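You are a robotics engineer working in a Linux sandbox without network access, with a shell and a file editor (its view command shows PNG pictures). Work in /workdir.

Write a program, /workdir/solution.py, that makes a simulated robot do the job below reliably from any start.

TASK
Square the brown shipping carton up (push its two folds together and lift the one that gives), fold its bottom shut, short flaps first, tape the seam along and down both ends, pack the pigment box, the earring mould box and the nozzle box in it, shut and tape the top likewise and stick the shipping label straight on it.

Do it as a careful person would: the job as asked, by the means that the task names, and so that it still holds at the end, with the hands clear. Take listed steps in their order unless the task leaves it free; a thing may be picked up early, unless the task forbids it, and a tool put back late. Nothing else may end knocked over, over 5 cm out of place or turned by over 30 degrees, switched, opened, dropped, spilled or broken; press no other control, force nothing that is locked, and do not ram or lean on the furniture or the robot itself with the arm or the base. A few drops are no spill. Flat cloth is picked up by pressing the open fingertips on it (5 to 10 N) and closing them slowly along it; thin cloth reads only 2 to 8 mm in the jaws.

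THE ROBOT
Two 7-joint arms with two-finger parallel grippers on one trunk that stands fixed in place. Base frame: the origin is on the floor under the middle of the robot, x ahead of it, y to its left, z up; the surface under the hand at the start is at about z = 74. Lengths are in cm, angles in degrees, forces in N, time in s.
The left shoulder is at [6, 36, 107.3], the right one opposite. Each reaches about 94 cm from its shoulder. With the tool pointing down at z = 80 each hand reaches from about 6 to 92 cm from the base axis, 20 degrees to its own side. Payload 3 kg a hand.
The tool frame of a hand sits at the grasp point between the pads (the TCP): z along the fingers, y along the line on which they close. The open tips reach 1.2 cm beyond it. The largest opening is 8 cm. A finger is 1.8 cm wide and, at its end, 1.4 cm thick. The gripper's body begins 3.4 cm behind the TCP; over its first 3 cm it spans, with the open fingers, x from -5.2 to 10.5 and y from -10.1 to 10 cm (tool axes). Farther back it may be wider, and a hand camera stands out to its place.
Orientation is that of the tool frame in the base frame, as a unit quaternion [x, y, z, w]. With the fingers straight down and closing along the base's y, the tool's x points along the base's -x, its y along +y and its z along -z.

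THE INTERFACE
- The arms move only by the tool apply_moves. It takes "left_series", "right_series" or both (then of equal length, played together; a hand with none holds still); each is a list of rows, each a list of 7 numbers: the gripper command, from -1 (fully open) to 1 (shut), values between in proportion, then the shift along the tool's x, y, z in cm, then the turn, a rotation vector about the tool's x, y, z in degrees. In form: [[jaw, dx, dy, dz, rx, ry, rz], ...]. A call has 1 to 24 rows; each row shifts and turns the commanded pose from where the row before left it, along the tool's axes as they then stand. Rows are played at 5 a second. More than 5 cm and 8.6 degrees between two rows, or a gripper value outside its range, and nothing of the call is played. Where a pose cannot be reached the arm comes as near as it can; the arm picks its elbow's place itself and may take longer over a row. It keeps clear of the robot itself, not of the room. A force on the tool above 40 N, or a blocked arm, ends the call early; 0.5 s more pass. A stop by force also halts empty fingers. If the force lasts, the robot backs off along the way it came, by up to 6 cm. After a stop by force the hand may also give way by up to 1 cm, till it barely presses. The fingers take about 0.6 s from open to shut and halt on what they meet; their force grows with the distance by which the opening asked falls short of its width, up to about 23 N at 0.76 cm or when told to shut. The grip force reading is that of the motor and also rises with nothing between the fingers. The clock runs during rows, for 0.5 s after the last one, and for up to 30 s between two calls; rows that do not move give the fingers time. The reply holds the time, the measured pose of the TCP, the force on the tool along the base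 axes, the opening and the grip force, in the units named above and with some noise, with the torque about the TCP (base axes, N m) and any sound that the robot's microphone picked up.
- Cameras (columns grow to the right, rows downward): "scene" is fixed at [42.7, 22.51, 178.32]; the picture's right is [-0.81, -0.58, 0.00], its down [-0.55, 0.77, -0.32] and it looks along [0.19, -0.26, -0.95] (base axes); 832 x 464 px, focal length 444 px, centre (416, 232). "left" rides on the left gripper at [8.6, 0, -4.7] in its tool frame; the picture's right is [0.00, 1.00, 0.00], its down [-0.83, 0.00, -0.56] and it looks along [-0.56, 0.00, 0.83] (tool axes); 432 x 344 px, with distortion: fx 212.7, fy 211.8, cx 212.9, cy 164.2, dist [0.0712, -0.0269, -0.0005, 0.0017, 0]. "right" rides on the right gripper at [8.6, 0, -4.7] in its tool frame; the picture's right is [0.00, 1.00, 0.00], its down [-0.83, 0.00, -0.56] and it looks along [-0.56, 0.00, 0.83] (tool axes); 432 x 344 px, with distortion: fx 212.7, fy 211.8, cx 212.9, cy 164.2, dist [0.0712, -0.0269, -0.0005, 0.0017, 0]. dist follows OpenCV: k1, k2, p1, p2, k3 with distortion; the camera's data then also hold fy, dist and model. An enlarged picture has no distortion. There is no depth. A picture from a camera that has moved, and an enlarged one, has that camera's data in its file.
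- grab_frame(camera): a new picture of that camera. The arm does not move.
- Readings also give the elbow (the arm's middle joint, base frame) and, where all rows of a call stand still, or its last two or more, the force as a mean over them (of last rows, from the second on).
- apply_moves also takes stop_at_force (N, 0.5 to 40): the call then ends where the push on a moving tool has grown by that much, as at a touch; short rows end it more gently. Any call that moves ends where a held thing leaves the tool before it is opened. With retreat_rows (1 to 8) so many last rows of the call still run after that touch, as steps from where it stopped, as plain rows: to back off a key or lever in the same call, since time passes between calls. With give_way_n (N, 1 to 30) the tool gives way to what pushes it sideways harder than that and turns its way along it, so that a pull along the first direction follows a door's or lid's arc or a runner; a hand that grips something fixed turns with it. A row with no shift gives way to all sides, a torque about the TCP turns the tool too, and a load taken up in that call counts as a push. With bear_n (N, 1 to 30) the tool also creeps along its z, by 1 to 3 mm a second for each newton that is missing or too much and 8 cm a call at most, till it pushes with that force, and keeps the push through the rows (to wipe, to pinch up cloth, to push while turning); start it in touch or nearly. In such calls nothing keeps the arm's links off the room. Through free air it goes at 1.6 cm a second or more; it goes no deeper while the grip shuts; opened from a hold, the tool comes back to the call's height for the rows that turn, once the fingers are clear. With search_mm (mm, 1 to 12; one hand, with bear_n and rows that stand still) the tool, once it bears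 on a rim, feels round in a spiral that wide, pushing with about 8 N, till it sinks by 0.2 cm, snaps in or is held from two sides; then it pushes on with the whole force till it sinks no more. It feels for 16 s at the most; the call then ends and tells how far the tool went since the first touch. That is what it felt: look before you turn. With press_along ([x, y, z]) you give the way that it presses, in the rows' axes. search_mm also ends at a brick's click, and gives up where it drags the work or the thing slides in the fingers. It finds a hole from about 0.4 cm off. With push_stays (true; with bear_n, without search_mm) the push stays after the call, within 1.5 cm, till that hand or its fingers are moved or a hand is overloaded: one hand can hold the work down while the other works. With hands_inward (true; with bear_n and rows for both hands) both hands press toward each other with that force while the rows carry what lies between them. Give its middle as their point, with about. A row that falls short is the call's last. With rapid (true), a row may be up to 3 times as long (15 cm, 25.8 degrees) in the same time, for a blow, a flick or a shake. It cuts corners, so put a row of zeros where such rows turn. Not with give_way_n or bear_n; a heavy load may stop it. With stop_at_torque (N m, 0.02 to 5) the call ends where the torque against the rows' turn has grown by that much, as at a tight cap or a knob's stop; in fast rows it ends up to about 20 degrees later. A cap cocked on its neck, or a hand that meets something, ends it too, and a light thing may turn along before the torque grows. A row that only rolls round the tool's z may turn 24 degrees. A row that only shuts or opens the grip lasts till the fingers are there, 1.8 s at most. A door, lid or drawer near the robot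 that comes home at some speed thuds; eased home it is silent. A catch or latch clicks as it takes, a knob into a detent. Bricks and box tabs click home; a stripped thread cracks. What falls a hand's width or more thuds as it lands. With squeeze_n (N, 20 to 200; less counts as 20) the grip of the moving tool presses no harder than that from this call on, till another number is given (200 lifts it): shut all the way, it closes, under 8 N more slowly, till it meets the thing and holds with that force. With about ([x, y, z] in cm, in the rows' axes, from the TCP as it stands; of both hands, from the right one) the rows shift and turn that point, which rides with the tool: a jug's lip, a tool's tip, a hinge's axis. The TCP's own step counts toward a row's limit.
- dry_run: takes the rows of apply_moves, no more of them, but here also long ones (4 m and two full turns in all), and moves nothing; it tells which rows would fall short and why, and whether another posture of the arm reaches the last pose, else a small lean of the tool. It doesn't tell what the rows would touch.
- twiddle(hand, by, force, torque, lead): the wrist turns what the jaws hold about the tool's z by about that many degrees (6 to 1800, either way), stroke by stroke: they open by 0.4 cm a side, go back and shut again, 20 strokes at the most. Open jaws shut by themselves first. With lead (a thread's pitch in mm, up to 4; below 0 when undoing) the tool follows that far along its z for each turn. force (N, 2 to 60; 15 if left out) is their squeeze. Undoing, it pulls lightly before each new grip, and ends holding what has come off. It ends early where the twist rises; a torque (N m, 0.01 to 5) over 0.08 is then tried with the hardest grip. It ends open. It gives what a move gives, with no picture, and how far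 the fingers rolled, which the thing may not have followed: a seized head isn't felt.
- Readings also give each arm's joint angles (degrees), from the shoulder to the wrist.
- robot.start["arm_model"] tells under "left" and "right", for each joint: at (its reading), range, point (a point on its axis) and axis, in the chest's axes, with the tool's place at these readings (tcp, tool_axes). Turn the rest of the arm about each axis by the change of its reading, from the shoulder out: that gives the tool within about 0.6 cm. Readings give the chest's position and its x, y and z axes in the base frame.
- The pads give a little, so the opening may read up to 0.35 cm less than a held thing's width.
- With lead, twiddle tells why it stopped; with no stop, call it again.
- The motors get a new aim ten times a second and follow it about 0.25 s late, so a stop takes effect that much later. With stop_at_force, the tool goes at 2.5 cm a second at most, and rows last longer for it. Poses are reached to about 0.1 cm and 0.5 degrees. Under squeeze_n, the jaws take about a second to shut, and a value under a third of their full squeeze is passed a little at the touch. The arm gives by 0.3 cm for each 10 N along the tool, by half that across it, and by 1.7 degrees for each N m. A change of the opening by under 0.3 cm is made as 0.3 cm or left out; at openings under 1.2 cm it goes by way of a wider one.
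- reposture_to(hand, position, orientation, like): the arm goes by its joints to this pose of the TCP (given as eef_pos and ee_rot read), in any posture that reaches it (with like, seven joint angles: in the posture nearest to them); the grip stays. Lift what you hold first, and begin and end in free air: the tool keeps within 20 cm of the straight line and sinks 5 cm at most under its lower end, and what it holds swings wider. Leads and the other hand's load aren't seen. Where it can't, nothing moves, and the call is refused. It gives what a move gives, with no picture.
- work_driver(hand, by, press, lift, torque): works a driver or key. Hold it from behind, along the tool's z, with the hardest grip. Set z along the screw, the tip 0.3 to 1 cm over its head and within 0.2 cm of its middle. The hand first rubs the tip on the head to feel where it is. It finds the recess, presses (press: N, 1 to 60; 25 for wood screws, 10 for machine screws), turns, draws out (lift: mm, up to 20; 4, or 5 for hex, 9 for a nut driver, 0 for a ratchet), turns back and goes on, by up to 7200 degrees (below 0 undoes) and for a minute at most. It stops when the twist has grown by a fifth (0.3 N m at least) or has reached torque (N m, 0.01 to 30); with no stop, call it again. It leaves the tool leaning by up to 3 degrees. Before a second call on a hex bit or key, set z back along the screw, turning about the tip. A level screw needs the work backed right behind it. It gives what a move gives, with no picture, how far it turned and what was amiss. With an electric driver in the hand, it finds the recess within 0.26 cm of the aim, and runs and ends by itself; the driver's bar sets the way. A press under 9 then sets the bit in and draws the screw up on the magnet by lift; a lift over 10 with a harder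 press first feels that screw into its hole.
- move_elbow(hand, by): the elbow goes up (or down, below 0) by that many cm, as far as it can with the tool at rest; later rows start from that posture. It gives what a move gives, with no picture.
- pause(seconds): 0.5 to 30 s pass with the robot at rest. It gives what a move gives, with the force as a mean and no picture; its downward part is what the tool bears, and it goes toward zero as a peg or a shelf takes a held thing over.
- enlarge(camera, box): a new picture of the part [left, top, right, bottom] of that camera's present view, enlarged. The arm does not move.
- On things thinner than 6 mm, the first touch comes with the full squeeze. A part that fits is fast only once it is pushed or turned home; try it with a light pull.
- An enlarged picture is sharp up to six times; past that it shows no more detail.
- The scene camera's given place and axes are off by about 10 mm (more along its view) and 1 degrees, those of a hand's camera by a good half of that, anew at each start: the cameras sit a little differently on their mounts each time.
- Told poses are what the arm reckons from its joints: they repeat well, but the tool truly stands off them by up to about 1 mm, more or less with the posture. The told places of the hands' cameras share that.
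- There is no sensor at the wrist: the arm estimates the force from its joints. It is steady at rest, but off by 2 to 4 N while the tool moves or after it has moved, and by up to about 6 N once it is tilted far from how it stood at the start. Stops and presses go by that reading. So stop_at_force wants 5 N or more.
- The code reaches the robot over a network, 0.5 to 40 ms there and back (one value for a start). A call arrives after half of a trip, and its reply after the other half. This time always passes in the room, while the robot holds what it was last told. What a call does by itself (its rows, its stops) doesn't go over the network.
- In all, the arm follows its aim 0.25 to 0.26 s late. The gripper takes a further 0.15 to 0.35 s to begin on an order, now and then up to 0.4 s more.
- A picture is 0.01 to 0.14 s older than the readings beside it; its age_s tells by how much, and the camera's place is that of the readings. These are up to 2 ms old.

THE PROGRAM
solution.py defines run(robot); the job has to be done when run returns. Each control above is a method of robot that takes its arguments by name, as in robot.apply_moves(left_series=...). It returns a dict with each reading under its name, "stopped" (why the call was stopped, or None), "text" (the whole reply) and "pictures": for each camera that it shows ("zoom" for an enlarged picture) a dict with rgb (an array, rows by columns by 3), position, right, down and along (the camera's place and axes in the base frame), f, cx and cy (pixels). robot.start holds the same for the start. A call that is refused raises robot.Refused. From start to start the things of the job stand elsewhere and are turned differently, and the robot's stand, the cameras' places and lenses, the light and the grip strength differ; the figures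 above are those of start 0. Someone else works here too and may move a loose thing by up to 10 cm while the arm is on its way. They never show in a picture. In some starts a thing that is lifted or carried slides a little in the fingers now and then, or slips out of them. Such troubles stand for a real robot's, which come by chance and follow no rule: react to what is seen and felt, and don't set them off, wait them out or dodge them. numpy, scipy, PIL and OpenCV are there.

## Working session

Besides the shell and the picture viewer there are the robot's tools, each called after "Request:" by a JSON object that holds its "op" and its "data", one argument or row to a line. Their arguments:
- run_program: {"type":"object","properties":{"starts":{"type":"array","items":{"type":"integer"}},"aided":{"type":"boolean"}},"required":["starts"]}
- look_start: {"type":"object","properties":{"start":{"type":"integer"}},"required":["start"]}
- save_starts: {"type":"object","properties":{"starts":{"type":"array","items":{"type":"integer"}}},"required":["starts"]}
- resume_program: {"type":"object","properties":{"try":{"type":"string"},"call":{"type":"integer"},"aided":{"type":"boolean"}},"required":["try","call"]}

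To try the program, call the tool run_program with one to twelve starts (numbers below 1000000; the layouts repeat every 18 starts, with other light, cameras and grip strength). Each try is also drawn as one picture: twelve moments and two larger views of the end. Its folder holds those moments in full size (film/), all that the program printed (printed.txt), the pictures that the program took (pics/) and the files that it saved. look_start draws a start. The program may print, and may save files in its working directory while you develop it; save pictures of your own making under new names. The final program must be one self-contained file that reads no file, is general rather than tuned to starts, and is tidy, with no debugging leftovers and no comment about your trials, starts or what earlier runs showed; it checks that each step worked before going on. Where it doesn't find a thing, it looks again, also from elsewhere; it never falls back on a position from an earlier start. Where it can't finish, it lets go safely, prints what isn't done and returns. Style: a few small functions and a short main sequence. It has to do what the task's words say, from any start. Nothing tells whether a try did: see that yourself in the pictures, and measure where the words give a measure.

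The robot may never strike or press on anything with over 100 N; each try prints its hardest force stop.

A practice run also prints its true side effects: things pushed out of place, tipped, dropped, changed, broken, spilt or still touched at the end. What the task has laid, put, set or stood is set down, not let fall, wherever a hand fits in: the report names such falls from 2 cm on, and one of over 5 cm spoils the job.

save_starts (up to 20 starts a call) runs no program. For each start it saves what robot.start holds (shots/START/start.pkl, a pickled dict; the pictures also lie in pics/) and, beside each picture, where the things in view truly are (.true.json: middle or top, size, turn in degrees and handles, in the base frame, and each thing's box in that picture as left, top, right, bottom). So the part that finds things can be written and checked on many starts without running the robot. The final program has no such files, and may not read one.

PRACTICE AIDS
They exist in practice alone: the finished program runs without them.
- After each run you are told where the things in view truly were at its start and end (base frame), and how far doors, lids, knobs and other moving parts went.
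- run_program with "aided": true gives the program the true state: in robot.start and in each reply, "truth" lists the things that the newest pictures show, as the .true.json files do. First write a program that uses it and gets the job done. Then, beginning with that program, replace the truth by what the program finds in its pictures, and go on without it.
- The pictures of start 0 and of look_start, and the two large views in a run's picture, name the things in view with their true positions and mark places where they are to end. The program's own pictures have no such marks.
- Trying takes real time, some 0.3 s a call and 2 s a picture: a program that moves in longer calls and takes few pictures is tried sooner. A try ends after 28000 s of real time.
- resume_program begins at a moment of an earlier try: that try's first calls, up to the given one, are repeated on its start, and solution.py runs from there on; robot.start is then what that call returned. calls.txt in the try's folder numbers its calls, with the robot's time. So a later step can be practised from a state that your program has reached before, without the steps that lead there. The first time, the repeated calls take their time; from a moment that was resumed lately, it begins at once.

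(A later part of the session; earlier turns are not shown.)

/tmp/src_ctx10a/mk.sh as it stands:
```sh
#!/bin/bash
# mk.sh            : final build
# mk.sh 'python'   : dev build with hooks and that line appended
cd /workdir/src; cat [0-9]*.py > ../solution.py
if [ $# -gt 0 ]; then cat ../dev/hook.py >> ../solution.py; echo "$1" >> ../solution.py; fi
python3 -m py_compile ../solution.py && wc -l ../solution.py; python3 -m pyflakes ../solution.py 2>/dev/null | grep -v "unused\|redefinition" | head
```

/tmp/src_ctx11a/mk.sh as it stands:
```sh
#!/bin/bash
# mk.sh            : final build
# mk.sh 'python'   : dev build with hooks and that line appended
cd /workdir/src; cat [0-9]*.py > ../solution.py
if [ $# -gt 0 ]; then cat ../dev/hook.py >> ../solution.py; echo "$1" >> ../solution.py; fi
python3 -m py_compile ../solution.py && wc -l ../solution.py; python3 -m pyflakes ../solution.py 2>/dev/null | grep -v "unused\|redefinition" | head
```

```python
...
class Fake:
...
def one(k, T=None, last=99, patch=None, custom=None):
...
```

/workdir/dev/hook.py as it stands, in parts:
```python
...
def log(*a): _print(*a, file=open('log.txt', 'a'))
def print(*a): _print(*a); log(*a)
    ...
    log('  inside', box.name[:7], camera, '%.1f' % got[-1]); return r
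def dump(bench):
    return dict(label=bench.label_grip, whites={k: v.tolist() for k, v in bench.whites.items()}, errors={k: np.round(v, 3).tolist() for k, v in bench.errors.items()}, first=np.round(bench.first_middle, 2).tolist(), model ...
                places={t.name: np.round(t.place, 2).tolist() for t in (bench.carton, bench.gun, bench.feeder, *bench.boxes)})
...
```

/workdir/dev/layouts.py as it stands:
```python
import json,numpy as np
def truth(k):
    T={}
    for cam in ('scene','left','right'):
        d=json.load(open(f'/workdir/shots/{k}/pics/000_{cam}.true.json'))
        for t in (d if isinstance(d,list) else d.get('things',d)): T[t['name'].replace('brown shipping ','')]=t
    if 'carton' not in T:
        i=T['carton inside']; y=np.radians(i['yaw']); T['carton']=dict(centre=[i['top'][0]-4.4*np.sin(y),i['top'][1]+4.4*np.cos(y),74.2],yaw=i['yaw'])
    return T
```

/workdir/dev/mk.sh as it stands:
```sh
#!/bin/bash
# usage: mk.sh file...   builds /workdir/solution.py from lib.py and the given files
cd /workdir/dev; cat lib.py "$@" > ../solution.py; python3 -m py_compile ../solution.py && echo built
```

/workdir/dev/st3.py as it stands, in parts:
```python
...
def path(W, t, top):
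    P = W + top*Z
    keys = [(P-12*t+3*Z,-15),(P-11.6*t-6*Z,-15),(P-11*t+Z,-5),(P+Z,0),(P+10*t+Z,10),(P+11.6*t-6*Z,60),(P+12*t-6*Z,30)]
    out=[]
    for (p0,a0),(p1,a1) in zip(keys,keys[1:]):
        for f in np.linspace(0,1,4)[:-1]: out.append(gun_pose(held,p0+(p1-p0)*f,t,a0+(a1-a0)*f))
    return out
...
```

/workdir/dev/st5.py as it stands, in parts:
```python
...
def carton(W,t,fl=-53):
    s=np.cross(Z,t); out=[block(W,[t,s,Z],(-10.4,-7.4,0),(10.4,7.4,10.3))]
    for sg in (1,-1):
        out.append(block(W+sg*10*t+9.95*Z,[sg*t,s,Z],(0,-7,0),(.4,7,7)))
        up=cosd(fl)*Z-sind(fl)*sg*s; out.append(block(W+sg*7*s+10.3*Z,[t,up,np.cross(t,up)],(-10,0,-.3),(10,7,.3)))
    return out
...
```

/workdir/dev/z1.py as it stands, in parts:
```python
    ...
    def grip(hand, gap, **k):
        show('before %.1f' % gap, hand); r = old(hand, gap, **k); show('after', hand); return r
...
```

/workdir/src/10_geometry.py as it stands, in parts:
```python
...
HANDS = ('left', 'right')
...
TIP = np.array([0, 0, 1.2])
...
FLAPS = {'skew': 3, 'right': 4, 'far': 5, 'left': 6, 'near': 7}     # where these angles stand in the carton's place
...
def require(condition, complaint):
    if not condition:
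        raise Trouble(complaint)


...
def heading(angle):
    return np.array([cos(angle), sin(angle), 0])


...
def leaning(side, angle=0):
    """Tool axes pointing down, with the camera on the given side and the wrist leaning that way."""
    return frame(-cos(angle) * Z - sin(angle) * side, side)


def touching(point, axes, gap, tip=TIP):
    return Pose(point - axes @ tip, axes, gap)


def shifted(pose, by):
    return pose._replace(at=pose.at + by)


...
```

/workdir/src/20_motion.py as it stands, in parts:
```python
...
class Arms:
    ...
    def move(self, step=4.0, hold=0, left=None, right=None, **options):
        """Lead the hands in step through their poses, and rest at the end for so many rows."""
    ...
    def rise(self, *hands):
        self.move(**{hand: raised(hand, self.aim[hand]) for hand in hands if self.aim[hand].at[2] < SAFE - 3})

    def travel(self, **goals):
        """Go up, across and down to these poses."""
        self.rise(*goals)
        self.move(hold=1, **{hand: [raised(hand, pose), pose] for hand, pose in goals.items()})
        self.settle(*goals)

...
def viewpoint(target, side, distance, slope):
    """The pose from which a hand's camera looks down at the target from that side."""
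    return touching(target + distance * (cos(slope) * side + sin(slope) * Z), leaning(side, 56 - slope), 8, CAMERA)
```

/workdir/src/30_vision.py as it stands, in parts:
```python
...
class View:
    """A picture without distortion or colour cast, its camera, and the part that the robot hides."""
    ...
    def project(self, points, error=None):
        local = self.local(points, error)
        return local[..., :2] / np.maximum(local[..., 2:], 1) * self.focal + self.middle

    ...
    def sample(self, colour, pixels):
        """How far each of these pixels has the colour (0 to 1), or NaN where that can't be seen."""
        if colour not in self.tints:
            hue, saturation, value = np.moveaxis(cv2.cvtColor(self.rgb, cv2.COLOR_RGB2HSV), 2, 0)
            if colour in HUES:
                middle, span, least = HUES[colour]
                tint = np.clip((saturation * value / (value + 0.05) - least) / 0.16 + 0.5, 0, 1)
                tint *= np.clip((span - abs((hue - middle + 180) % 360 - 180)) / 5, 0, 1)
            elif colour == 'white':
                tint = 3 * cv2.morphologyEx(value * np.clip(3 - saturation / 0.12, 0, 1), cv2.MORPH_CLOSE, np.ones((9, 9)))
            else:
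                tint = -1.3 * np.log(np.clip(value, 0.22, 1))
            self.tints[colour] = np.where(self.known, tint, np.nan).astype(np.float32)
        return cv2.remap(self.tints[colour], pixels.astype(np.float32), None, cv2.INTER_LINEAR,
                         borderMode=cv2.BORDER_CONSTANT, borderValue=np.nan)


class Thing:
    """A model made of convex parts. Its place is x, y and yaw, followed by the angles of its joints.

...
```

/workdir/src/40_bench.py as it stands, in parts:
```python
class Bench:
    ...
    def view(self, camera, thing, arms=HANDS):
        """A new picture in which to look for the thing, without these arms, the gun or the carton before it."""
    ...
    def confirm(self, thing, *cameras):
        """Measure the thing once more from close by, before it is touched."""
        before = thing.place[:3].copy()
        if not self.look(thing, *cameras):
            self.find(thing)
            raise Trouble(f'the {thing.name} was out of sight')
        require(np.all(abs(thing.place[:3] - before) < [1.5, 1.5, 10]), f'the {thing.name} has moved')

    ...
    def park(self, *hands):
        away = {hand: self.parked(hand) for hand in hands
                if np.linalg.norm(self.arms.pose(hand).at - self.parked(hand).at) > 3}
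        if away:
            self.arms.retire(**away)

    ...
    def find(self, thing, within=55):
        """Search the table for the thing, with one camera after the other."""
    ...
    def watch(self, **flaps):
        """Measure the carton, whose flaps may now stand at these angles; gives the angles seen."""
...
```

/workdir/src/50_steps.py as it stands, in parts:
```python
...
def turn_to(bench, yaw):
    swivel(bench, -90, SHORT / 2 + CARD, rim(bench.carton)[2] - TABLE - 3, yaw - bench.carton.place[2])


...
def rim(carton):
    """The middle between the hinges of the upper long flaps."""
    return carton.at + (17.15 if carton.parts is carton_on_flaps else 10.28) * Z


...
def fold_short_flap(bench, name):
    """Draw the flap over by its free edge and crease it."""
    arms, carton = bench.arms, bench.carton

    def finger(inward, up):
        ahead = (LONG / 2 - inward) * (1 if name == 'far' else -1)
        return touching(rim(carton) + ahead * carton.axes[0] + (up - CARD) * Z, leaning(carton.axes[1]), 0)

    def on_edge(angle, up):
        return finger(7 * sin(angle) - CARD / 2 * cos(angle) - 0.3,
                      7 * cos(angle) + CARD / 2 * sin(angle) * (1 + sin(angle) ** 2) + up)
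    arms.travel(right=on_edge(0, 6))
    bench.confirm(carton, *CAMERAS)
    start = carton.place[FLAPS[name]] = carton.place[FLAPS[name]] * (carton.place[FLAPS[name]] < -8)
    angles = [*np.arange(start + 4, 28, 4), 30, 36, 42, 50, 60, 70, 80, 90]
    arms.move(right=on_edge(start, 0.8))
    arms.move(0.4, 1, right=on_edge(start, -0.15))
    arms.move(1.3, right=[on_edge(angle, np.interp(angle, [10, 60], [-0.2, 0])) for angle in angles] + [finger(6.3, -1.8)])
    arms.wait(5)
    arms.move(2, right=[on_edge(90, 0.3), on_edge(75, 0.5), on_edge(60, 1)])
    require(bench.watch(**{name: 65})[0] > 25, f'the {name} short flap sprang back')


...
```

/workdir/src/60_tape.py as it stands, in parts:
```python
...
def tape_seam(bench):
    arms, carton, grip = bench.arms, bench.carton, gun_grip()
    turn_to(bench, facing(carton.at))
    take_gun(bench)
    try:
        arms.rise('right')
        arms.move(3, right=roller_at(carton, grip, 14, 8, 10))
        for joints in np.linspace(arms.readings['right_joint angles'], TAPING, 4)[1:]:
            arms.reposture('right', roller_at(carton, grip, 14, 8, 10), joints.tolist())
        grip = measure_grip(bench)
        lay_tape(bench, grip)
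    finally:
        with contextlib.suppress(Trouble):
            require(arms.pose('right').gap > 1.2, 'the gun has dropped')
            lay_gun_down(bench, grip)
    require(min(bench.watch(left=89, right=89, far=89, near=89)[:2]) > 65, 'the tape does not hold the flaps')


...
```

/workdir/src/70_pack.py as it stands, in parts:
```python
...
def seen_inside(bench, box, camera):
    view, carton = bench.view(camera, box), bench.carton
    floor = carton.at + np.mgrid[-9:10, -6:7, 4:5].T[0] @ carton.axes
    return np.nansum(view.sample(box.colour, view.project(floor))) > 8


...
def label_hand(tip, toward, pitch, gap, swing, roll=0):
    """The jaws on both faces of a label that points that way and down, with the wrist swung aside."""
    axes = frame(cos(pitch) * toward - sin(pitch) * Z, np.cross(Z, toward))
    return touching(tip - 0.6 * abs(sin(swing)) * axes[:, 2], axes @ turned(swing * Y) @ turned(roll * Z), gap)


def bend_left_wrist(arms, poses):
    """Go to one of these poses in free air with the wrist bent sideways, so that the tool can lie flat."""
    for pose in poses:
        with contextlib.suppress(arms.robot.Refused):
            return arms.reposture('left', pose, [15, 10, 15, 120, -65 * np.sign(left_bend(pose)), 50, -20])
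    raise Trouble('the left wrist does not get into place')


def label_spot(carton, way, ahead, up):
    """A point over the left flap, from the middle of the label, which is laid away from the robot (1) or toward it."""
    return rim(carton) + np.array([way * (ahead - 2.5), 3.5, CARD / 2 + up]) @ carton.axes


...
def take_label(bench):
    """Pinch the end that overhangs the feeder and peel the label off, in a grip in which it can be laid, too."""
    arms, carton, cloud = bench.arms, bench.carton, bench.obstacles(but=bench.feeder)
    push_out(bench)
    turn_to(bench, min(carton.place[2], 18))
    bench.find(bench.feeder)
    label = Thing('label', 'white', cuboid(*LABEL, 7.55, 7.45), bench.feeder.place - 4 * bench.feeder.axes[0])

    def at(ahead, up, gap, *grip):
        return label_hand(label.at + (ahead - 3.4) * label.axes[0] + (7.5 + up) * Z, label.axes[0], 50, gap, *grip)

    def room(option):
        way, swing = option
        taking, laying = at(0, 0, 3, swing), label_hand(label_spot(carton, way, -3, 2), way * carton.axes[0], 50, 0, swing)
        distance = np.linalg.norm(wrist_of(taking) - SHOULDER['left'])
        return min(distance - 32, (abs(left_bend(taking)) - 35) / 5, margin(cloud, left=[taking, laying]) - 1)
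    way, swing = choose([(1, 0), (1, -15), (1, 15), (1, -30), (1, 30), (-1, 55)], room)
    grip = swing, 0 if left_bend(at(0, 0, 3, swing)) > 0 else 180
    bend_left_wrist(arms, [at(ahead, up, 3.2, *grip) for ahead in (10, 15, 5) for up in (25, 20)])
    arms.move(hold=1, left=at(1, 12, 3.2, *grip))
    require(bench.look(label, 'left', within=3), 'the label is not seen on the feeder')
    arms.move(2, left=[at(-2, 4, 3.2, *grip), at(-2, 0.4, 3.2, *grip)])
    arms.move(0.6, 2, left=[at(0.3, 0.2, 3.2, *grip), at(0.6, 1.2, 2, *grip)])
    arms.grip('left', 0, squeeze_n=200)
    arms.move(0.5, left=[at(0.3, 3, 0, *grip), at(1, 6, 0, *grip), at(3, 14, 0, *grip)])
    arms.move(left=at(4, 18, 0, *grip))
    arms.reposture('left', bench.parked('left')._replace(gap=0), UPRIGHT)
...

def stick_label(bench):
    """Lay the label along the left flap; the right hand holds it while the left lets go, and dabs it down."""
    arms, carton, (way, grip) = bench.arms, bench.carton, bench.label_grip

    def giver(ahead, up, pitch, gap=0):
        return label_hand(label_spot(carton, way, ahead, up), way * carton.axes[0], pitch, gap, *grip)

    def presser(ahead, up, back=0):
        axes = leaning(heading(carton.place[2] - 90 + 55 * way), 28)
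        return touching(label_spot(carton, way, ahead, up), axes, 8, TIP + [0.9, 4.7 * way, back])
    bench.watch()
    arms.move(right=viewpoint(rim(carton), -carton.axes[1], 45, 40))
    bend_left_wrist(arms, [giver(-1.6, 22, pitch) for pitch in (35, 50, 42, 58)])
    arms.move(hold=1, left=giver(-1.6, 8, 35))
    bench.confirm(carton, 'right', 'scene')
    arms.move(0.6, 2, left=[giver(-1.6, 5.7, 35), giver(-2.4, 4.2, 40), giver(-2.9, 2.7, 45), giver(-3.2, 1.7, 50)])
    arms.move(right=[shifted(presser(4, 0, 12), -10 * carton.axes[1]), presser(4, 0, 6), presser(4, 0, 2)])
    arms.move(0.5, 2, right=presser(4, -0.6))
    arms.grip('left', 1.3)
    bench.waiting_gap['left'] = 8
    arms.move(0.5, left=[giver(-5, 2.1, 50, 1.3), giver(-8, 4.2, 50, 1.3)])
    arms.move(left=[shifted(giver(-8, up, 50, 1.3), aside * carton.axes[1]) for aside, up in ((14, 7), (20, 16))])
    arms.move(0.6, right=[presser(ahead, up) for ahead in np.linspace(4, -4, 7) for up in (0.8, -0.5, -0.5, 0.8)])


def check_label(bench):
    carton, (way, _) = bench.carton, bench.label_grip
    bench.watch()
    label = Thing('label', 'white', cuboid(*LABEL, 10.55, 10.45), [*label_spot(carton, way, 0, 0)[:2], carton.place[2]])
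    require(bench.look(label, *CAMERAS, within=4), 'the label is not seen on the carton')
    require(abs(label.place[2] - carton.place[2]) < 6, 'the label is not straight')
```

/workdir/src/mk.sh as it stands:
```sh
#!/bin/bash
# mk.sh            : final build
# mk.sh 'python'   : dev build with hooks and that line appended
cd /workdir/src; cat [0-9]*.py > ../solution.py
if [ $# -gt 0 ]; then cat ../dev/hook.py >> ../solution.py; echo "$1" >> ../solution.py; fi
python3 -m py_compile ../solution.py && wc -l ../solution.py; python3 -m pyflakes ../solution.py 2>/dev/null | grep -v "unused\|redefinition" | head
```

```bash
cd /workdir; grep -n "stick_label" runs/104_start9/joints.txt | head -7; grep -o '"label": [^"]*' runs/10[14]*/state22.json; cd dev; cat > lab.py <<'E'
import ghost, numpy as np, sys, re
def go(k):
    ghost.Fake.LINKS=12; ghost.Fake.HANDS=3.9; got={}
    def patch(ns):
        ns['STEPS']=[s for i,s in enumerate(ns['STEPS']) if i in (0,1,2,3,10)]+[('x',lambda b:b.boxes.clear())]+[ns['STEPS'][15],('t',lambda b:ns['turn_to'](b,ns['facing'](b.carton.at)))]+ns['STEPS'][21:23]+[('g',lambda b:got.update(g=b.label_grip))]
    t=ghost.one(k,patch=patch); L=[l for l in t.split('\n') if 'stick_label' in l]
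    f=lambda w:min([(float(m[0]),m[1]) for l in L for m in re.findall(w+r' (-?[\d.]+) ?([\w-]*)',l)],default=None)
    return f"{k} {t.split(chr(10))[0].split()[-1]} {got['g']} links {f('links')} hands {f('HANDS')} J7l {f('J7l')} J7r {f('J7r')} short {f('SHORT l')} {f('SHORT r')}"
if __name__=='__main__':
    from multiprocessing import Pool
    for t in Pool(2).imap(go,[int(a) for a in sys.argv[1:]] or range(18)): print(t,flush=True)
E
OMP_NUM_THREADS=1 timeout 550 python3 lab.py
```

```text
362:541 stick_label:1356 14 -12 16 125 12 56 -40 | 12 19 -24 87 21 84 -127 |
364:543 stick_label:1358 78 61 -31 60 -26 90 9 | 12 19 -24 87 21 83 -127 |
365:546 stick_label:1360 74 62 -26 59 -17 87 3 | 12 19 -24 88 21 83 -127 |
366:547 stick_label:1361 74 62 -26 59 -17 87 3 | 27 39 -6 88 20 77 -154 |
367:548 stick_label:1362 74 62 -26 59 -17 87 3 | 27 39 -6 90 20 74 -154 |
369:550 stick_label:1365 78 58 -25 62 -18 90 5 | 27 39 -6 90 20 74 -154 |
370:551 stick_label:1366 90 16 -32 115 -31 80 14 | 27 39 -6 90 20 74 -154 |
runs/101_start1/state22.json:"label": [-1, [55, 0]], 
runs/101_start10/state22.json:"label": [1, [-30, 180]], 
runs/101_start17/state22.json:"label": [1, [-30, 180]], 
runs/101_start3/state22.json:"label": [1, [15, 0]], 
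runs/101_start7/state22.json:"label": [1, [0, 0]], 
runs/104_start12/state22.json:"label": [1, [-15, 180]], 
runs/104_start13/state22.json:"label": [1, [15, 0]], 
runs/104_start6/state22.json:"label": [1, [15, 0]], 
runs/104_start8/state22.json:"label": [1, [0, 0]], 
runs/104_start9/state22.json:"label": [1, [30, 0]], 
0 3:[59,-17,18] (1, (0, 180)) links (5.8, 'hand-hub') hands (2.9, '') J7l None J7r None short None None
1 8:[55,-15,18] (-1, (55, 0)) links (5.8, 'hand-l7') hands (1.1, '') J7l (7.8, '') J7r None short None None
2 6:[59,-16,18] (1, (-15, 180)) links (6.1, 'hand-l7') hands (2.7, '') J7l None J7r None short None None
3 6:[61,-16,18] (1, (15, 0)) links (5.7, 'hand-l6') hands (1.9, '') J7l None J7r None short None None
4 3:[59,-16,18] (1, (15, 0)) links (5.7, 'hand-l6') hands (1.9, '') J7l None J7r None short None None
5 3:[60,-17,18] (1, (15, 0)) links (5.7, 'hand-l6') hands (1.9, '') J7l None J7r None short None None
6 3:[63,-19,16] (1, (15, 0)) links (5.7, 'hand-l6') hands (1.9, '') J7l None J7r None short None None
7 3:[59,-15,18] (1, (0, 0)) links (5.7, 'hand-hub') hands (2.9, '') J7l None J7r None short None None
8 8:[56,-18,18] (1, (0, 0)) links (5.8, 'hand-hub') hands (2.9, '') J7l None J7r None short None None
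9 6:[59,-16,18] (1, (30, 0)) links (4.7, 'l7-elbow') hands (0.7, '') J7l None J7r None short None None
10 6:[59,-18,18] (1, (-30, 180)) links (6.0, 'hand-l7') hands (2.1, '') J7l None J7r None short None None
11 8:[58,-16,18] (1, (-15, 180)) links (6.1, 'hand-l7') hands (2.7, '') J7l None J7r None short None None
12 8:[58,-16,18] (1, (-15, 180)) links (6.1, 'hand-l7') hands (2.7, '') J7l None J7r None short None None
13 8:[58,-15,18] (1, (15, 0)) links (5.7, 'hand-l6') hands (1.9, '') J7l None J7r None short None None
14 3:[58,-18,18] (1, (0, 0)) links (5.8, 'hand-hub') hands (2.9, '') J7l None J7r None short None None
15 8:[58,-16,18] (1, (-30, 180)) links (6.0, 'hand-l7') hands (2.1, '') J7l None J7r None short None None
16 8:[56,-17,18] (1, (0, 0)) links (5.8, 'hand-hub') hands (2.9, '') J7l None J7r None short None None
17 8:[52,-16,18] (1, (-30, 180)) links (6.0, 'hand-l7') hands (2.1, '') J7l None J7r None short None None
```

```bash
cd /workdir; cat > /tmp/e.py <<'E'
import sys; sys.path.insert(0,'dev'); from ed import sub
sub('70', '''    turn_to(bench, min(carton.place[2], 18))
    bench.find(bench.feeder)''', '''    bench.find(bench.feeder)''')
sub('70', '''    bend_left_wrist(arms, [at(ahead, up, 3.2, *grip)''', '''    turn_to(bench, min(carton.place[2], 18, 25 - swing))
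    bench.park(*HANDS)
    bend_left_wrist(arms, [at(ahead, up, 3.2, *grip)''')
s=open('src/70_pack.py').read()
a=s.index('def stick_label('); b=s.index('def check_label(')
s=s[:a]+'''def presser(carton, way, ahead, up, back=0):
    """A fingertip of the right hand over the label."""
    axes = leaning(heading(carton.place[2] - 90 + 55 * way), 28)
    return touching(label_spot(carton, way, ahead, up), axes, 8, TIP + [0.9, 4.7 * way, back])


def lay_label(bench):
    """Lay the label along the left flap; the right hand holds it down while the left lets go."""
    arms, carton, (way, grip) = bench.arms, bench.carton, bench.label_grip

    def giver(ahead, up, pitch, gap=0):
        return label_hand(label_spot(carton, way, ahead, up), way * carton.axes[0], pitch, gap, *grip)
    bench.watch()
    arms.move(right=viewpoint(rim(carton), -carton.axes[1], 45, 40))
    bend_left_wrist(arms, [giver(-1.6, 22, pitch) for pitch in (35, 50, 42, 58)])
    arms.move(hold=1, left=giver(-1.6, 8, 35))
    bench.confirm(carton, 'right', 'scene')
    arms.move(0.6, 2, left=[giver(-1.6, 5.7, 35), giver(-2.4, 4.2, 40), giver(-2.9, 2.7, 45), giver(-3.2, 1.7, 50)])
    arms.move(right=[shifted(presser(carton, way, 4, 0, back), -aside * carton.axes[1]) for back, aside in ((12, 10), (6, 0), (2, 0))])
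    arms.move(0.5, 2, right=presser(carton, way, 4, -0.6))
    arms.grip('left', 1.3)
    bench.waiting_gap['left'] = 8
    arms.move(0.5, left=[giver(-5, 2.1, 50, 1.3), giver(-8, 4.2, 50, 1.3)])
    arms.move(left=[shifted(giver(-8, up, 50, 1.3), aside * carton.axes[1]) for aside, up in ((14, 7), (20, 16))])


def stick_label(bench):
    """Lay the label, unless it lies already, and dab it down from end to end."""
    arms, carton, (way, _) = bench.arms, bench.carton, bench.label_grip
    if bench.waiting_gap['left']:
        arms.travel(right=presser(carton, way, 4, 5))
    else:
        lay_label(bench)
    arms.move(0.6, right=[presser(carton, way, ahead, up) for ahead in np.linspace(4, -4, 7) for up in (0.8, -0.5, -0.5, 0.8)])


'''+s[b:]
open('src/70_pack.py','w').write(s)
sub('50', '''    start = carton.place[FLAPS[name]] = carton.place[FLAPS[name]] * (carton.place[FLAPS[name]] < -8)
''', '''    start = carton.place[FLAPS[name]] if carton.place[FLAPS[name]] < -8 else 0
''')
sub('50', '''    require(bench.watch(**{name: 65})[0] > 25, f'the {name} short flap sprang back')
''', '''    arms.rise('right')
    across = finger(4.5, 1).at + np.outer(range(-5, 6), carton.axes[1])
    require(np.nanmean(bench.view('right', carton).shows('card', across)) > 0.85, f'the {name} short flap sprang back')
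    carton.place[FLAPS[name]] = 64
    bench.watch()
''')
sub('30', '''                         borderMode=cv2.BORDER_CONSTANT, borderValue=np.nan)
''', '''                         borderMode=cv2.BORDER_CONSTANT, borderValue=np.nan)

    def shows(self, colour, points):
        return self.sample(colour, self.project(points.reshape(1, -1, 3)))
''')
sub('70', '''    view, carton = bench.view(camera, box), bench.carton
    floor = carton.at + np.mgrid[-9:10, -6:7, 4:5].T[0] @ carton.axes
    return np.nansum(view.sample(box.colour, view.project(floor))) > 8
''', '''    floor = bench.carton.at + np.mgrid[-9:10, -6:7, 4:5].T @ bench.carton.axes
    return np.nansum(bench.view(camera, box).shows(box.colour, floor)) > 8
''')
h=open('dev/hook.py').read()
h=h.replace("def dump(bench):", '''_shows = View.shows
def shows(self, colour, points):
    r = _shows(self, colour, points)
    if colour == 'card': log('  flap' if np.nanmean(r) < .97 else '     roller flap', np.round(r, 1))
    return r
View.shows = shows
def dump(bench):''')
open('dev/hook.py','w').write(h)
E
python3 /tmp/e.py; cd dev; OMP_NUM_THREADS=1 timeout 550 python3 lab.py 1 3 9 10 17 15 8; cd ..; src/mk.sh "TRIES=4"
```

```text
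1 8:[55,-15,-30] (-1, (55, 0)) links None hands None J7l None J7r None short None None
3 8:[61,-16,10] (1, (15, 0)) links (7.7, 'hand-hub') hands None J7l None J7r None short None None
9 8:[59,-16,-5] (1, (30, 0)) links (5.8, 'hand-hub') hands None J7l None J7r None short None None
10 6:[59,-18,18] (1, (-30, 180)) links (10.6, 'hand-bar') hands None J7l None J7r None short None None
17 8:[52,-16,18] (1, (-30, 180)) links (10.7, 'hand-hub') hands None J7l None J7r None short None None
15 8:[58,-16,18] (1, (-30, 180)) links (10.7, 'hand-bar') hands None J7l None J7r None short None None
8 8:[56,-18,18] (1, (0, 0)) links (9.0, 'hand-hub') hands None J7l None J7r None short None None
1561 ../solution.py
```

```bash
cd /workdir; sed -i 's/18, 25 - swing))/18, 25 - way * swing))/' src/70_pack.py; sed -i "s/if 'stick_label' in l/if 'stick_label' in l or 'lay_label' in l/" dev/lab.py; (cd dev; OMP_NUM_THREADS=1 timeout 550 python3 lab.py 1 3 9); src/mk.sh "TRIES=4"
```

```text
1 8:[55,-15,18] (-1, (55, 0)) links (5.8, 'hand-l7') hands (1.1, '') J7l (7.8, '') J7r None short None None
3 8:[61,-16,10] (1, (15, 0)) links (5.5, 'hand-hub') hands (1.9, '') J7l None J7r None short None None
9 8:[59,-16,-5] (1, (30, 0)) links (5.5, 'hand-l6') hands (0.7, '') J7l None J7r None short None None
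1561 ../solution.py
```

Request:
{"op": "run_program", "data": {
  "starts": [9,14,15,16,11],
  "aided": true
}}

```text
start 9: the program ran to its end; ended at 1071 s after 625 calls; force stops 0; side effects: pigment box was let fall 3 cm into its place; earring mould box was let fall 3 cm into its place; picture: runs/106_start9/film.png
truly, at the start (base frame, cm): brown shipping carton middle [57.6, -15.4, 74.2], turned -102.0 degrees; pigment box middle [77.0, -17.8, 75.7], turned 151.0 degrees; brown shipping carton inside top [53.3, -14.5, 81.3], turned -102.0 degrees; earring mould box middle [80.8, -5.9, 75.5], turned -179.0 degrees; nozzle box middle [68.3, 0.8, 75.4], turned 156.0 degrees; shipping label middle [49.6, 31.8, 81.5], turned -83.0 degrees; red tape gun middle [63.4, 14.9, 76.9], turned 0.0 degrees; brown shipping carton back top flap middle [63.3, -30.8, 75.1], turned to 0.0 degrees (shut 90.0, open 0.0); brown shipping carton back wall middle [54.8, -29.1, 75.1], turned to 178.0 degrees (shut 90.0, open 0.0); label feeder middle [53.1, 32.2, 77.7], turned -83.0 degrees; brown shipping carton back bottom flap middle [46.4, -27.4, 75.1], turned to 0.0 degrees (shut 90.0, open 0.0); brown shipping carton left bottom flap middle [50.2, -10.8, 74.8], turned to 0.0 degrees (shut 90.0, open 0.0); brown shipping carton left wall middle [58.2, -12.4, 74.8], turned to 2.0 degrees (shut 90.0, open 0.0); brown shipping carton front top flap middle [66.1, -17.1, 74.2], turned to 0.0 degrees (shut 90.0, open 0.0); brown shipping carton front bottom flap middle [49.2, -13.6, 74.2], turned to 0.0 degrees (shut 90.0, open 0.0); brown shipping carton left top flap middle [66.3, -14.1, 74.8], turned to 0.0 degrees (shut 90.0, open 0.0)
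truly, at the end (base frame, cm): brown shipping carton middle [57.0, -10.4, 79.2], turned 21.0 degrees; shipping label middle [61.0, -12.9, 84.5], turned 113.0 degrees; label feeder middle [53.1, 32.2, 77.7], turned -83.0 degrees
truly, parts that move: brown shipping carton back top flap turns from 90 (shut) to 0 (open) degrees: 0 at the start, -94.7 to 90.6 on the way, 90.2 at the end; brown shipping carton back wall turns from 90 (shut) to 0 (open) degrees: 178 at the start, 45 to 178 on the way, 90.1 at the end; brown shipping carton back bottom flap turns from 90 (shut) to 0 (open) degrees: 0 at the start, -95.5 to 90.5 on the way, 90 at the end; brown shipping carton left bottom flap turns from 90 (shut) to 0 (open) degrees: 0 at the start, 0 to 110.7 on the way, 89.7 at the end; brown shipping carton left wall turns from 90 (shut) to 0 (open) degrees: 2 at the start, 2 to 135 on the way, 89.9 at the end; brown shipping carton front top flap turns from 90 (shut) to 0 (open) degrees: 0 at the start, -93.8 to 90.3 on the way, 90.2 at the end; brown shipping carton front bottom flap turns from 90 (shut) to 0 (open) degrees: 0 at the start, -93.2 to 90.3 on the way, 90 at the end; brown shipping carton left top flap turns from 90 (shut) to 0 (open) degrees: 0 at the start, 0 to 109.5 on the way, 89.9 at the end
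Trying to tape the top: the roller is caught on the rim
FINISHED 621

start 14: the program ran to its end; ended at 1028 s after 611 calls; force stops 0; side effects: none; picture: runs/106_start14/film.png
truly, at the start (base frame, cm): brown shipping carton middle [63.2, -21.3, 74.2], turned -108.0 degrees; pigment box middle [82.6, -34.3, 75.7], turned 45.0 degrees; brown shipping carton inside top [58.9, -20.0, 81.3], turned -108.0 degrees; earring mould box middle [77.8, -49.1, 75.5], turned 125.0 degrees; nozzle box middle [86.5, -12.1, 75.4], turned -35.0 degrees; shipping label middle [71.4, 24.3, 81.5], turned -67.0 degrees; brown shipping carton right wall middle [58.0, -37.5, 74.4], turned to 2.0 degrees (shut 90.0, open 0.0); brown shipping carton right bottom flap middle [50.2, -35.0, 74.4], turned to -0.0 degrees (shut 90.0, open 0.0); brown shipping carton back wall middle [58.9, -34.6, 75.1], turned to 178.0 degrees (shut 90.0, open 0.0); brown shipping carton back bottom flap middle [50.7, -32.0, 75.1], turned to 0.0 degrees (shut 90.0, open 0.0); brown shipping carton back top flap middle [67.2, -37.3, 75.1], turned to 0.0 degrees (shut 90.0, open 0.0); red tape gun middle [69.0, 6.6, 76.9], turned 11.0 degrees; brown shipping carton front bottom flap middle [55.0, -18.7, 74.2], turned to 0.0 degrees (shut 90.0, open 0.0); brown shipping carton front top flap middle [71.4, -23.9, 74.2], turned to 0.0 degrees (shut 90.0, open 0.0); brown shipping carton left wall middle [64.1, -18.4, 74.8], turned to 2.0 degrees (shut 90.0, open 0.0); brown shipping carton left bottom flap middle [56.2, -15.9, 74.8], turned to 0.0 degrees (shut 90.0, open 0.0)
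truly, at the end (base frame, cm): brown shipping carton middle [55.5, -11.8, 79.2], turned 22.0 degrees; shipping label middle [53.9, -16.2, 84.5], turned -68.0 degrees; brown shipping carton left top flap middle [52.1, -20.9, 83.9], turned to 89.9 degrees (shut 90.0, open 0.0); brown shipping carton left wall middle [48.8, -22.3, 79.2], turned to 89.8 degrees (shut 90.0, open 0.0)
truly, parts that move: brown shipping carton right wall turns from 90 (shut) to 0 (open) degrees: 2 at the start, 2 to 135 on the way, 89.8 at the end; brown shipping carton right bottom flap turns from 90 (shut) to 0 (open) degrees: -0 at the start, -0 to 110.5 on the way, 89.7 at the end; brown shipping carton back wall turns from 90 (shut) to 0 (open) degrees: 178 at the start, 45 to 178 on the way, 90.2 at the end; brown shipping carton back bottom flap turns from 90 (shut) to 0 (open) degrees: 0 at the start, -95.7 to 90.9 on the way, 90 at the end; brown shipping carton back top flap turns from 90 (shut) to 0 (open) degrees: 0 at the start, -94.8 to 90.9 on the way, 90.2 at the end; brown shipping carton front bottom flap turns from 90 (shut) to 0 (open) degrees: 0 at the start, -95.4 to 90.3 on the way, 90 at the end; brown shipping carton front top flap turns from 90 (shut) to 0 (open) degrees: 0 at the start, -95.3 to 90.3 on the way, 90.3 at the end; brown shipping carton left wall turns from 90 (shut) to 0 (open) degrees: 2 at the start, 2 to 135 on the way, 89.8 at the end
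Trying to pack the pigment box: the pigment box is not in the fingers
Trying to pack the earring mould box: a move was stopped: stopped in row 4 (right hand): the held thing left the tool; the commanded pose is now the measured one
FINISHED 607

start 15: the program ran to its end; ended at 1049 s after 627 calls; force stops 0; side effects: pigment box was let fall 3 cm into its place; picture: runs/106_start15/film.png
truly, at the start (base frame, cm): brown shipping carton middle [53.9, -3.2, 74.2], turned -112.0 degrees; pigment box middle [74.2, -8.1, 75.7], turned 24.0 degrees; brown shipping carton inside top [49.8, -1.5, 81.3], turned -112.0 degrees; earring mould box middle [69.7, -23.7, 75.5], turned -65.0 degrees; nozzle box middle [74.6, 4.0, 75.4], turned -57.0 degrees; shipping label middle [51.4, 38.6, 81.5], turned -87.0 degrees; red tape gun middle [65.0, 18.4, 76.9], turned -4.0 degrees; brown shipping carton back top flap middle [56.7, -19.4, 75.1], turned to 0.0 degrees (shut 90.0, open 0.0); label feeder middle [54.9, 38.7, 77.7], turned -87.0 degrees; brown shipping carton back wall middle [48.7, -16.1, 75.1], turned to 178.0 degrees (shut 90.0, open 0.0); brown shipping carton left bottom flap middle [47.4, 2.7, 74.8], turned to 0.0 degrees (shut 90.0, open 0.0); brown shipping carton left wall middle [55.0, -0.4, 74.8], turned to 2.0 degrees (shut 90.0, open 0.0); brown shipping carton front top flap middle [61.9, -6.4, 74.2], turned to 0.0 degrees (shut 90.0, open 0.0); brown shipping carton front bottom flap middle [45.9, 0.1, 74.2], turned to 0.0 degrees (shut 90.0, open 0.0); brown shipping carton left top flap middle [62.7, -3.4, 74.8], turned to 0.0 degrees (shut 90.0, open 0.0); brown shipping carton back bottom flap middle [40.7, -12.9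, 75.1], turned to 0.0 degrees (shut 90.0, open 0.0)
truly, at the end (base frame, cm): brown shipping carton middle [55.1, -9.5, 79.2], turned 24.0 degrees; shipping label middle [54.0, -14.1, 84.5], turned -67.0 degrees; label feeder middle [54.9, 38.7, 77.7], turned -87.0 degrees
truly, parts that move: brown shipping carton back top flap turns from 90 (shut) to 0 (open) degrees: 0 at the start, -94.8 to 90.9 on the way, 90.2 at the end; brown shipping carton back wall turns from 90 (shut) to 0 (open) degrees: 178 at the start, 45 to 178 on the way, 90.2 at the end; brown shipping carton left bottom flap turns from 90 (shut) to 0 (open) degrees: 0 at the start, 0 to 109.7 on the way, 89.7 at the end; brown shipping carton left wall turns from 90 (shut) to 0 (open) degrees: 2 at the start, 2 to 135 on the way, 89.8 at the end; brown shipping carton front top flap turns from 90 (shut) to 0 (open) degrees: 0 at the start, -94.7 to 90.3 on the way, 90.3 at the end; brown shipping carton front bottom flap turns from 90 (shut) to 0 (open) degrees: 0 at the start, -95.1 to 90.3 on the way, 90 at the end; brown shipping carton left top flap turns from 90 (shut) to 0 (open) degrees: 0 at the start, -2.7 to 108.7 on the way, 89.9 at the end; brown shipping carton back bottom flap turns from 90 (shut) to 0 (open) degrees: 0 at the start, -94.3 to 90.4 on the way, 90 at the end
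Trying to pack the nozzle box: a move was stopped: stopped in row 5 (left hand): the held thing left the tool; the commanded pose is now the measured one
Trying to pack the nozzle box: a move was stopped: stopped in row 5 (left hand): the held thing left the tool; the commanded pose is now the measured one
FINISHED 622

start 16: the program ran to its end; ended at 485 s after 298 calls; force stops 4, the hardest at 58 N; side effects: none; picture: runs/106_start16/film.png
truly, at the start (base frame, cm): brown shipping carton middle [59.6, -19.7, 74.2], turned -96.0 degrees; pigment box middle [82.0, -11.9, 75.7], turned -19.0 degrees; brown shipping carton inside top [55.2, -19.2, 81.3], turned -96.0 degrees; earring mould box middle [79.8, -43.4, 75.5], turned -178.0 degrees; nozzle box middle [77.7, -31.3, 75.4], turned 72.0 degrees; shipping label middle [69.6, 27.0, 81.5], turned -52.0 degrees; brown shipping carton back bottom flap middle [49.6, -32.7, 75.1], turned to 0.0 degrees (shut 90.0, open 0.0); brown shipping carton back wall middle [58.1, -33.6, 75.1], turned to 178.0 degrees (shut 90.0, open 0.0); red tape gun middle [65.5, 7.1, 76.9], turned 3.0 degrees; brown shipping carton back top flap middle [66.7, -34.5, 75.1], turned to 0.0 degrees (shut 90.0, open 0.0); label feeder middle [72.4, 29.2, 77.7], turned -52.0 degrees; brown shipping carton front bottom flap middle [51.1, -18.8, 74.2], turned to 0.0 degrees (shut 90.0, open 0.0); brown shipping carton left bottom flap middle [51.8, -15.8, 74.8], turned to 0.0 degrees (shut 90.0, open 0.0); brown shipping carton left wall middle [60.0, -16.7, 74.8], turned to 2.0 degrees (shut 90.0, open 0.0); brown shipping carton front top flap middle [68.2, -20.6, 74.2], turned to 0.0 degrees (shut 90.0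, open 0.0); brown shipping carton left top flap middle [68.2, -17.6, 74.8], turned to 0.0 degrees (shut 90.0, open 0.0)
truly, at the end (base frame, cm): brown shipping carton middle [53.3, -10.2, 86.1], turned -157.0 degrees; pigment box middle [82.0, -11.9, 75.7], turned -19.0 degrees; brown shipping carton inside top [56.1, -16.8, 90.6], turned -157.0 degrees; earring mould box middle [79.8, -43.4, 75.5], turned -178.0 degrees; nozzle box middle [77.7, -31.3, 75.4], turned 72.0 degrees; shipping label middle [69.6, 27.0, 81.5], turned -52.0 degrees; brown shipping carton right bottom flap middle [50.1, -19.4, 90.8], turned to 90.0 degrees (shut 90.0, open 0.0); brown shipping carton right wall middle [46.8, -20.9, 86.1], turned to 89.9 degrees (shut 90.0, open 0.0); brown shipping carton back bottom flap middle [57.6, -20.1, 91.2], turned to 90.3 degrees (shut 90.0, open 0.0)
truly, parts that move: brown shipping carton back bottom flap turns from 90 (shut) to 0 (open) degrees: 0 at the start, -95.3 to 90.8 on the way, 90.3 at the end; brown shipping carton back wall turns from 90 (shut) to 0 (open) degrees: 178 at the start, 45 to 178 on the way, 90.1 at the end; brown shipping carton back top flap turns from 90 (shut) to 0 (open) degrees: 0 at the start, 0 to 2.9 on the way, 1.2 at the end; brown shipping carton front bottom flap turns from 90 (shut) to 0 (open) degrees: 0 at the start, -96 to 90.4 on the way, 90.3 at the end; brown shipping carton left bottom flap turns from 90 (shut) to 0 (open) degrees: 0 at the start, 0 to 110.8 on the way, 90 at the end; brown shipping carton left wall turns from 90 (shut) to 0 (open) degrees: 2 at the start, 2 to 135 on the way, 89.9 at the end; brown shipping carton front top flap turns from 90 (shut) to 0 (open) degrees: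 0 at the start, -0.6 to 1.2 on the way, 0.1 at the end; brown shipping carton left top flap turns from 90 (shut) to 0 (open) degrees: 0 at the start, 0 to 0 on the way, 0 at the end
Trying to put the tape gun back: a move was stopped: stopped in row 3 (right hand): the force on the tool passed its limit at 40 N (the readings are from after the stop); the commanded pose is now the measured one
Trying to put the tape gun back: a move was stopped: stopped in row 3 (right hand): the force on the tool passed its limit at 58 N (the readings are from after the stop); the commanded pose is now the measured one
Trying to put the tape gun back: a move was stopped: stopped in row 5 (right hand): the force on the tool passed its limit at 56 N (the readings are from after the stop); the commanded pose is now the measured one
Trying to put the tape gun back: a move was stopped: stopped in row 3 (right hand): the force on the tool passed its limit at 46 N (the readings are from after the stop); the commanded pose is now the measured one
FAILED put the tape gun back

start 11: the program ran to its end; ended at 954 s after 573 calls; force stops 0; side effects: pigment box was let fall 3 cm into its place; earring mould box was let fall 4 cm into its place; picture: runs/106_start11/film.png
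truly, at the start (base frame, cm): brown shipping carton middle [57.2, -11.0, 74.2], turned -97.0 degrees; pigment box middle [76.7, -22.2, 75.7], turned -69.0 degrees; brown shipping carton inside top [52.7, -10.5, 81.3], turned -97.0 degrees; earring mould box middle [76.1, -34.2, 75.5], turned -130.0 degrees; nozzle box middle [79.0, -3.1, 75.4], turned -31.0 degrees; shipping label middle [67.0, 37.0, 81.5], turned -117.0 degrees; red tape gun middle [61.5, 15.8, 76.9], turned 8.0 degrees; label feeder middle [70.2, 35.4, 77.7], turned -117.0 degrees; brown shipping carton back bottom flap middle [46.8, -23.8, 75.1], turned to 0.0 degrees (shut 90.0, open 0.0); brown shipping carton back wall middle [55.4, -24.9, 75.1], turned to 178.0 degrees (shut 90.0, open 0.0); brown shipping carton left top flap middle [65.7, -9.1, 74.8], turned to 0.0 degrees (shut 90.0, open 0.0); brown shipping carton left wall middle [57.5, -8.1, 74.8], turned to 2.0 degrees (shut 90.0, open 0.0); brown shipping carton back top flap middle [63.9, -26.0, 75.1], turned to 0.0 degrees (shut 90.0, open 0.0); brown shipping carton left bottom flap middle [49.4, -7.0, 74.8], turned to 0.0 degrees (shut 90.0, open 0.0); brown shipping carton front top flap middle [65.7, -12.1, 74.2], turned to 0.0 degrees (shut 90.0, open 0.0); brown shipping carton front bottom flap middle [48.6, -9.9, 74.2], turned to 0.0 degrees (shut 90.0, open 0.0)
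truly, at the end (base frame, cm): brown shipping carton middle [56.7, -9.8, 79.2], turned 22.0 degrees; shipping label middle [55.3, -14.5, 84.5], turned -68.0 degrees
truly, parts that move: brown shipping carton back bottom flap turns from 90 (shut) to 0 (open) degrees: 0 at the start, -95.5 to 91 on the way, 90 at the end; brown shipping carton back wall turns from 90 (shut) to 0 (open) degrees: 178 at the start, 45 to 178 on the way, 90.2 at the end; brown shipping carton left top flap turns from 90 (shut) to 0 (open) degrees: 0 at the start, -0.2 to 109.3 on the way, 89.9 at the end; brown shipping carton left wall turns from 90 (shut) to 0 (open) degrees: 2 at the start, 2 to 135 on the way, 89.8 at the end; brown shipping carton back top flap turns from 90 (shut) to 0 (open) degrees: 0 at the start, -94.5 to 90.9 on the way, 90.2 at the end; brown shipping carton left bottom flap turns from 90 (shut) to 0 (open) degrees: 0 at the start, 0 to 111.1 on the way, 89.7 at the end; brown shipping carton front top flap turns from 90 (shut) to 0 (open) degrees: 0 at the start, -94.7 to 90.3 on the way, 90.3 at the end; brown shipping carton front bottom flap turns from 90 (shut) to 0 (open) degrees: 0 at the start, -94.9 to 90.3 on the way, 90 at the end
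FINISHED 569
```

```bash
cd /workdir; python3 dev/sum.py 106
```

```text
##### 106_start11
== 23 see it sit straight call 558 t 936
FINISHED 569
carton 0:[57,-12,-97] 1:[56,-23,-97] 2:[54,-24,90] 3:[59,-16,19] 7:[59,-16,14] 8:[59,-16,22] 12:[53,-13,22] 15:[59,-16,18] 19:[60,-17,22]
##### 106_start14
== 12 pack the pigment box call 278 t 462
   . 287 reach_for:1236 r[-2 -1  9]
Trying to pack the pigment box: the pigment box is not in the fingers
== 13 pack the earring mould box call 325 t 540
   . 337 travel:277  heard: thud stopped in row 4 (right hand): the held thing left the tool
Trying to pack the earring mould box: a move was stopped: stopped in row 4 (right hand): the held thing left the tool
== 23 see it sit straight call 597 t 1012
FINISHED 607
carton 0:[65,-20,-108] 1:[61,-27,-107] 2:[59,-24,90] 3:[58,-18,18] 7:[58,-18,13] 8:[58,-18,22] 14:[58,-33,15] 15:[58,-18,18] 18:[58,-18,14] 19:[58,-18,22]
##### 106_start15
== 0 find the things call 0 t 0
  L1 tape gu q0.95 [65 20 -5] err
== 13 pack the earring mould box call 316 t 521
  L41 earring q0.36 [ 70 -24 -64] err [ 0.   -0.23  1.38]
  L45 carton q0.73 [ 50 -10  22  89 -44  55 -50   0] err [-2.54 -0.87 -0.17] BTF=-53 FTF=-53
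== 14 pack the nozzle box call 360 t 588
   . 371 rise:272  heard: thud stopped in row 5 (left hand): the held thing left the tool
Trying to pack the nozzle box: a move was stopped: stopped in row 5 (left hand): the held thing left the tool
   . 372 put_down:1404  stopped in row 19 (left hand): the force on the tool changed by as much as was asked
   . 394 rise:272  stopped in row 5 (left hand): the held thing left the tool
Trying to pack the nozzle box: a move was stopped: stopped in row 5 (left hand): the held thing left the tool
  L53 nozzle  q0.88 [ 76   5 -41] err [ 0.39 -0.17  4.  ]
== 23 see it sit straight call 611 t 1031
FINISHED 622
carton 0:[54,-1,-113] 1:[49,-14,-113] 2:[54,-12,90] 3:[54,-12,18] 7:[54,-12,11] 8:[54,-12,31] 10:[55,-13,20] 13:[52,-9,22] 15:[58,-16,17] 19:[58,-16,23]
##### 106_start16
== 8 tape the bottom call 162 t 264
   . 226 lay_gun_down:1085  heard: thud stopped in row 21 (right hand): the held thing left the tool
== 9 put the tape gun back call 233 t 385
   . 240 turn_gun_up:1042  stopped in row 3 (right hand): the force on the tool passed its limit at 40 N 
Trying to put the tape gun back: a move was stopped: stopped in row 3 (right hand): the force on the tool passed its limit at 40 N 
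   . 257 turn_gun_up:1042  stopped in row 3 (right hand): the force on the tool passed its limit at 58 N 
Trying to put the tape gun back: a move was stopped: stopped in row 3 (right hand): the force on the tool passed its limit at 58 N 
   . 274 turn_gun_up:1042  stopped in row 5 (right hand): the force on the tool passed its limit at 56 N 
Trying to put the tape gun back: a move was stopped: stopped in row 5 (right hand): the force on the tool passed its limit at 56 N 
   . 291 turn_gun_up:1042  stopped in row 3 (right hand): the force on the tool passed its limit at 46 N 
Trying to put the tape gun back: a move was stopped: stopped in row 3 (right hand): the force on the tool passed its limit at 46 N 
FAILED put the tape gun back
carton 0:[60,-19,-97] 1:[59,-32,-96] 2:[56,-25,90] 3:[56,-17,18] 7:[56,-17,11] 8:[57,-17,26]
##### 106_start9
== 13 pack the earring mould box call 320 t 529
   . 329 reach_for:1235 l[-5  0  0]
   . 330 reach_for:1236 l[-5  0  0]
== 19 tape the top call 446 t 743
Trying to tape the top: the roller is caught on the rim
== 23 see it sit straight call 610 t 1052
FINISHED 621
carton 0:[58,-15,-102] 1:[55,-27,-102] 2:[53,-18,90] 3:[58,-16,18] 7:[57,-17,12] 8:[58,-17,24] 12:[53,-17,26] 15:[59,-16,18] 18:[59,-17,14] 19:[59,-17,21]
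```

```bash
cd /workdir/runs; sed -n '/== 8/,$p' 106_start16/log.txt | grep -v "roller [0-9]" | head -14 | cut -c1-150; grep "lay_gun" 106_start16/joints.txt 106_start11/joints.txt | cut -d: -f2- | awk '{print $1,$2,$11,$12,$13,$14,$15,$16,$17}'; sed -n '/== 12/,/== 15/p' 106_start14/log.txt | grep -v "carton q" | cut -c1-150; python3 -c "
import cv2,numpy as np,glob,re
n=int(re.findall(r'L(\d+) tape',open('106_start16/log.txt').read().split('== 9')[1])[0])
m=int(re.findall(r'L(\d+) carton',open('106_start14/log.txt').read().split('== 15')[1])[1])
cv2.imwrite('/tmp/a.png',np.hstack([cv2.imread('106_start16/L%03d.jpg'%n),cv2.imread('106_start16/L%03d.jpg'%(n+1)),cv2.imread('106_start14/L%03d.jpg'%m)[:,864:]]))"
```

```text
== 8 tape the bottom call 162 t 264
  L22 carton q0.76 [ 56 -17  12  90  50  75  49  75] err [ 0.07 -0.08  0.55] BBF=50 FBF=49 LBF=87 RBF=87
  L23 carton q0.93 [ 57 -17  26  90  51  75  49  78] err [ 0.01 -0.14  0.28] BBF=50 FBF=49 LBF=87 RBF=87
  L24 tape gu q1.00 [65  7  3] err [-0.03 -0.1   0.36] 
  L25 tape gu q0.94 [65  7  3] err [-0.05 -0.03  0.44] 
   . 187 rise:272 r[ 2  0 -5]
   . 189 reposture:283 r[-2  3 -6]
  L26 grip q0.77 roller [-17.46  -3.28   5.55] true [-17.58  -3.32   5.31]
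  L27 carton q0.89 [ 57 -17  26  91  50  78  48  76] err [ 0.14 -0.09 -0.22] BBF=50 FBF=49 LBF=87 RBF=87
  L28 carton q0.87 [ 56 -17  23  91  77  90  89  90] err [ 0.12 -0.05 -0.33] 
   . 210 lay_tape:1146  heard: rip, rip, rip
   . 220 lay_tape:1158  heard: snap
   . 226 lay_gun_down:1085  heard: thud stopped in row 21 (right hand): the held thing left the tool; the commanded pose is now the measured one
  L29 carton q0.91 [ 56 -17  24  90  82  89  87  85] err [ 0.05 -0.21 -0.34] 
222 lay_gun_down:1083 -120 77 117 156 14 64 64
226 lay_gun_down:1085 4 49 36 99 -65 37 77
223 lay_gun_down:1083 -121 63 120 152 26 66 53
227 lay_gun_down:1085 -99 -57 140 94 41 29 16
228 lay_gun_down:1086 -100 -59 141 93 42 27 15
508 lay_gun_down:1083 -119 60 111 155 23 62 45
512 lay_gun_down:1085 -96 -59 136 94 47 30 12
513 lay_gun_down:1086 -96 -61 137 93 48 29 12
== 12 pack the pigment box call 278 t 462
  inside pigment scene 0.0
  L35 pigment q0.86 [ 83 -34  44] err [ 0.17 -0.08 -0.89] 
  L36 pigment q1.00 [ 83 -34  45] err [-0.    0.04  0.34] 
   . 287 reach_for:1236 r[-2 -1  9]
   . 288 grip:268 r[-2  2  9]
Trying to pack the pigment box: the pigment box is not in the fingers
  inside pigment scene 0.0
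  L38 pigment q0.86 [ 86 -30  46] err [ 0.32 -0.06 -1.27] 
  L39 pigment q1.00 [ 85 -30  47] err [0.14 0.04 0.33] 
   . 315 lower_into:1265 r[-1 -1 12]
  inside pigment right 44.5
== 13 pack the earring mould box call 325 t 540
  inside earring scene 0.0
  L42 earring q1.00 [ 78 -49 -55] err [ 0.24 -0.17 -0.27] 
  L43 earring q1.00 [ 78 -49 -55] err [ 0.1   0.09 -0.19] 
   . 337 travel:277  heard: thud stopped in row 4 (right hand): the held thing left the tool; the commanded pose is now the measured one
Trying to pack the earring mould box: a move was stopped: stopped in row 4 (right hand): the held thing left the tool; the commanded pose is now the m
  inside earring scene 0.0
  L45 earring q0.94 [ 73 -43 -58] err [ 0.24 -0.25  0.74] 
  L46 earring q1.00 [ 72 -42 -59] err [0.04 0.05 0.01] 
   . 363 lower_into:1265 r[ 2  2 14]
  inside earring right 26.4
== 14 pack the nozzle box call 373 t 616
  inside nozzle  scene 0.0
  L49 nozzle  q1.00 [ 87 -12 -33] err [0.34 0.06 1.52] 
  L52 nozzle  q0.93 [ 86 -12 -35] err [-0.01  0.15  0.21] 
  inside nozzle  right 35.3
== 15 bring the carton back call 417 t 686
```

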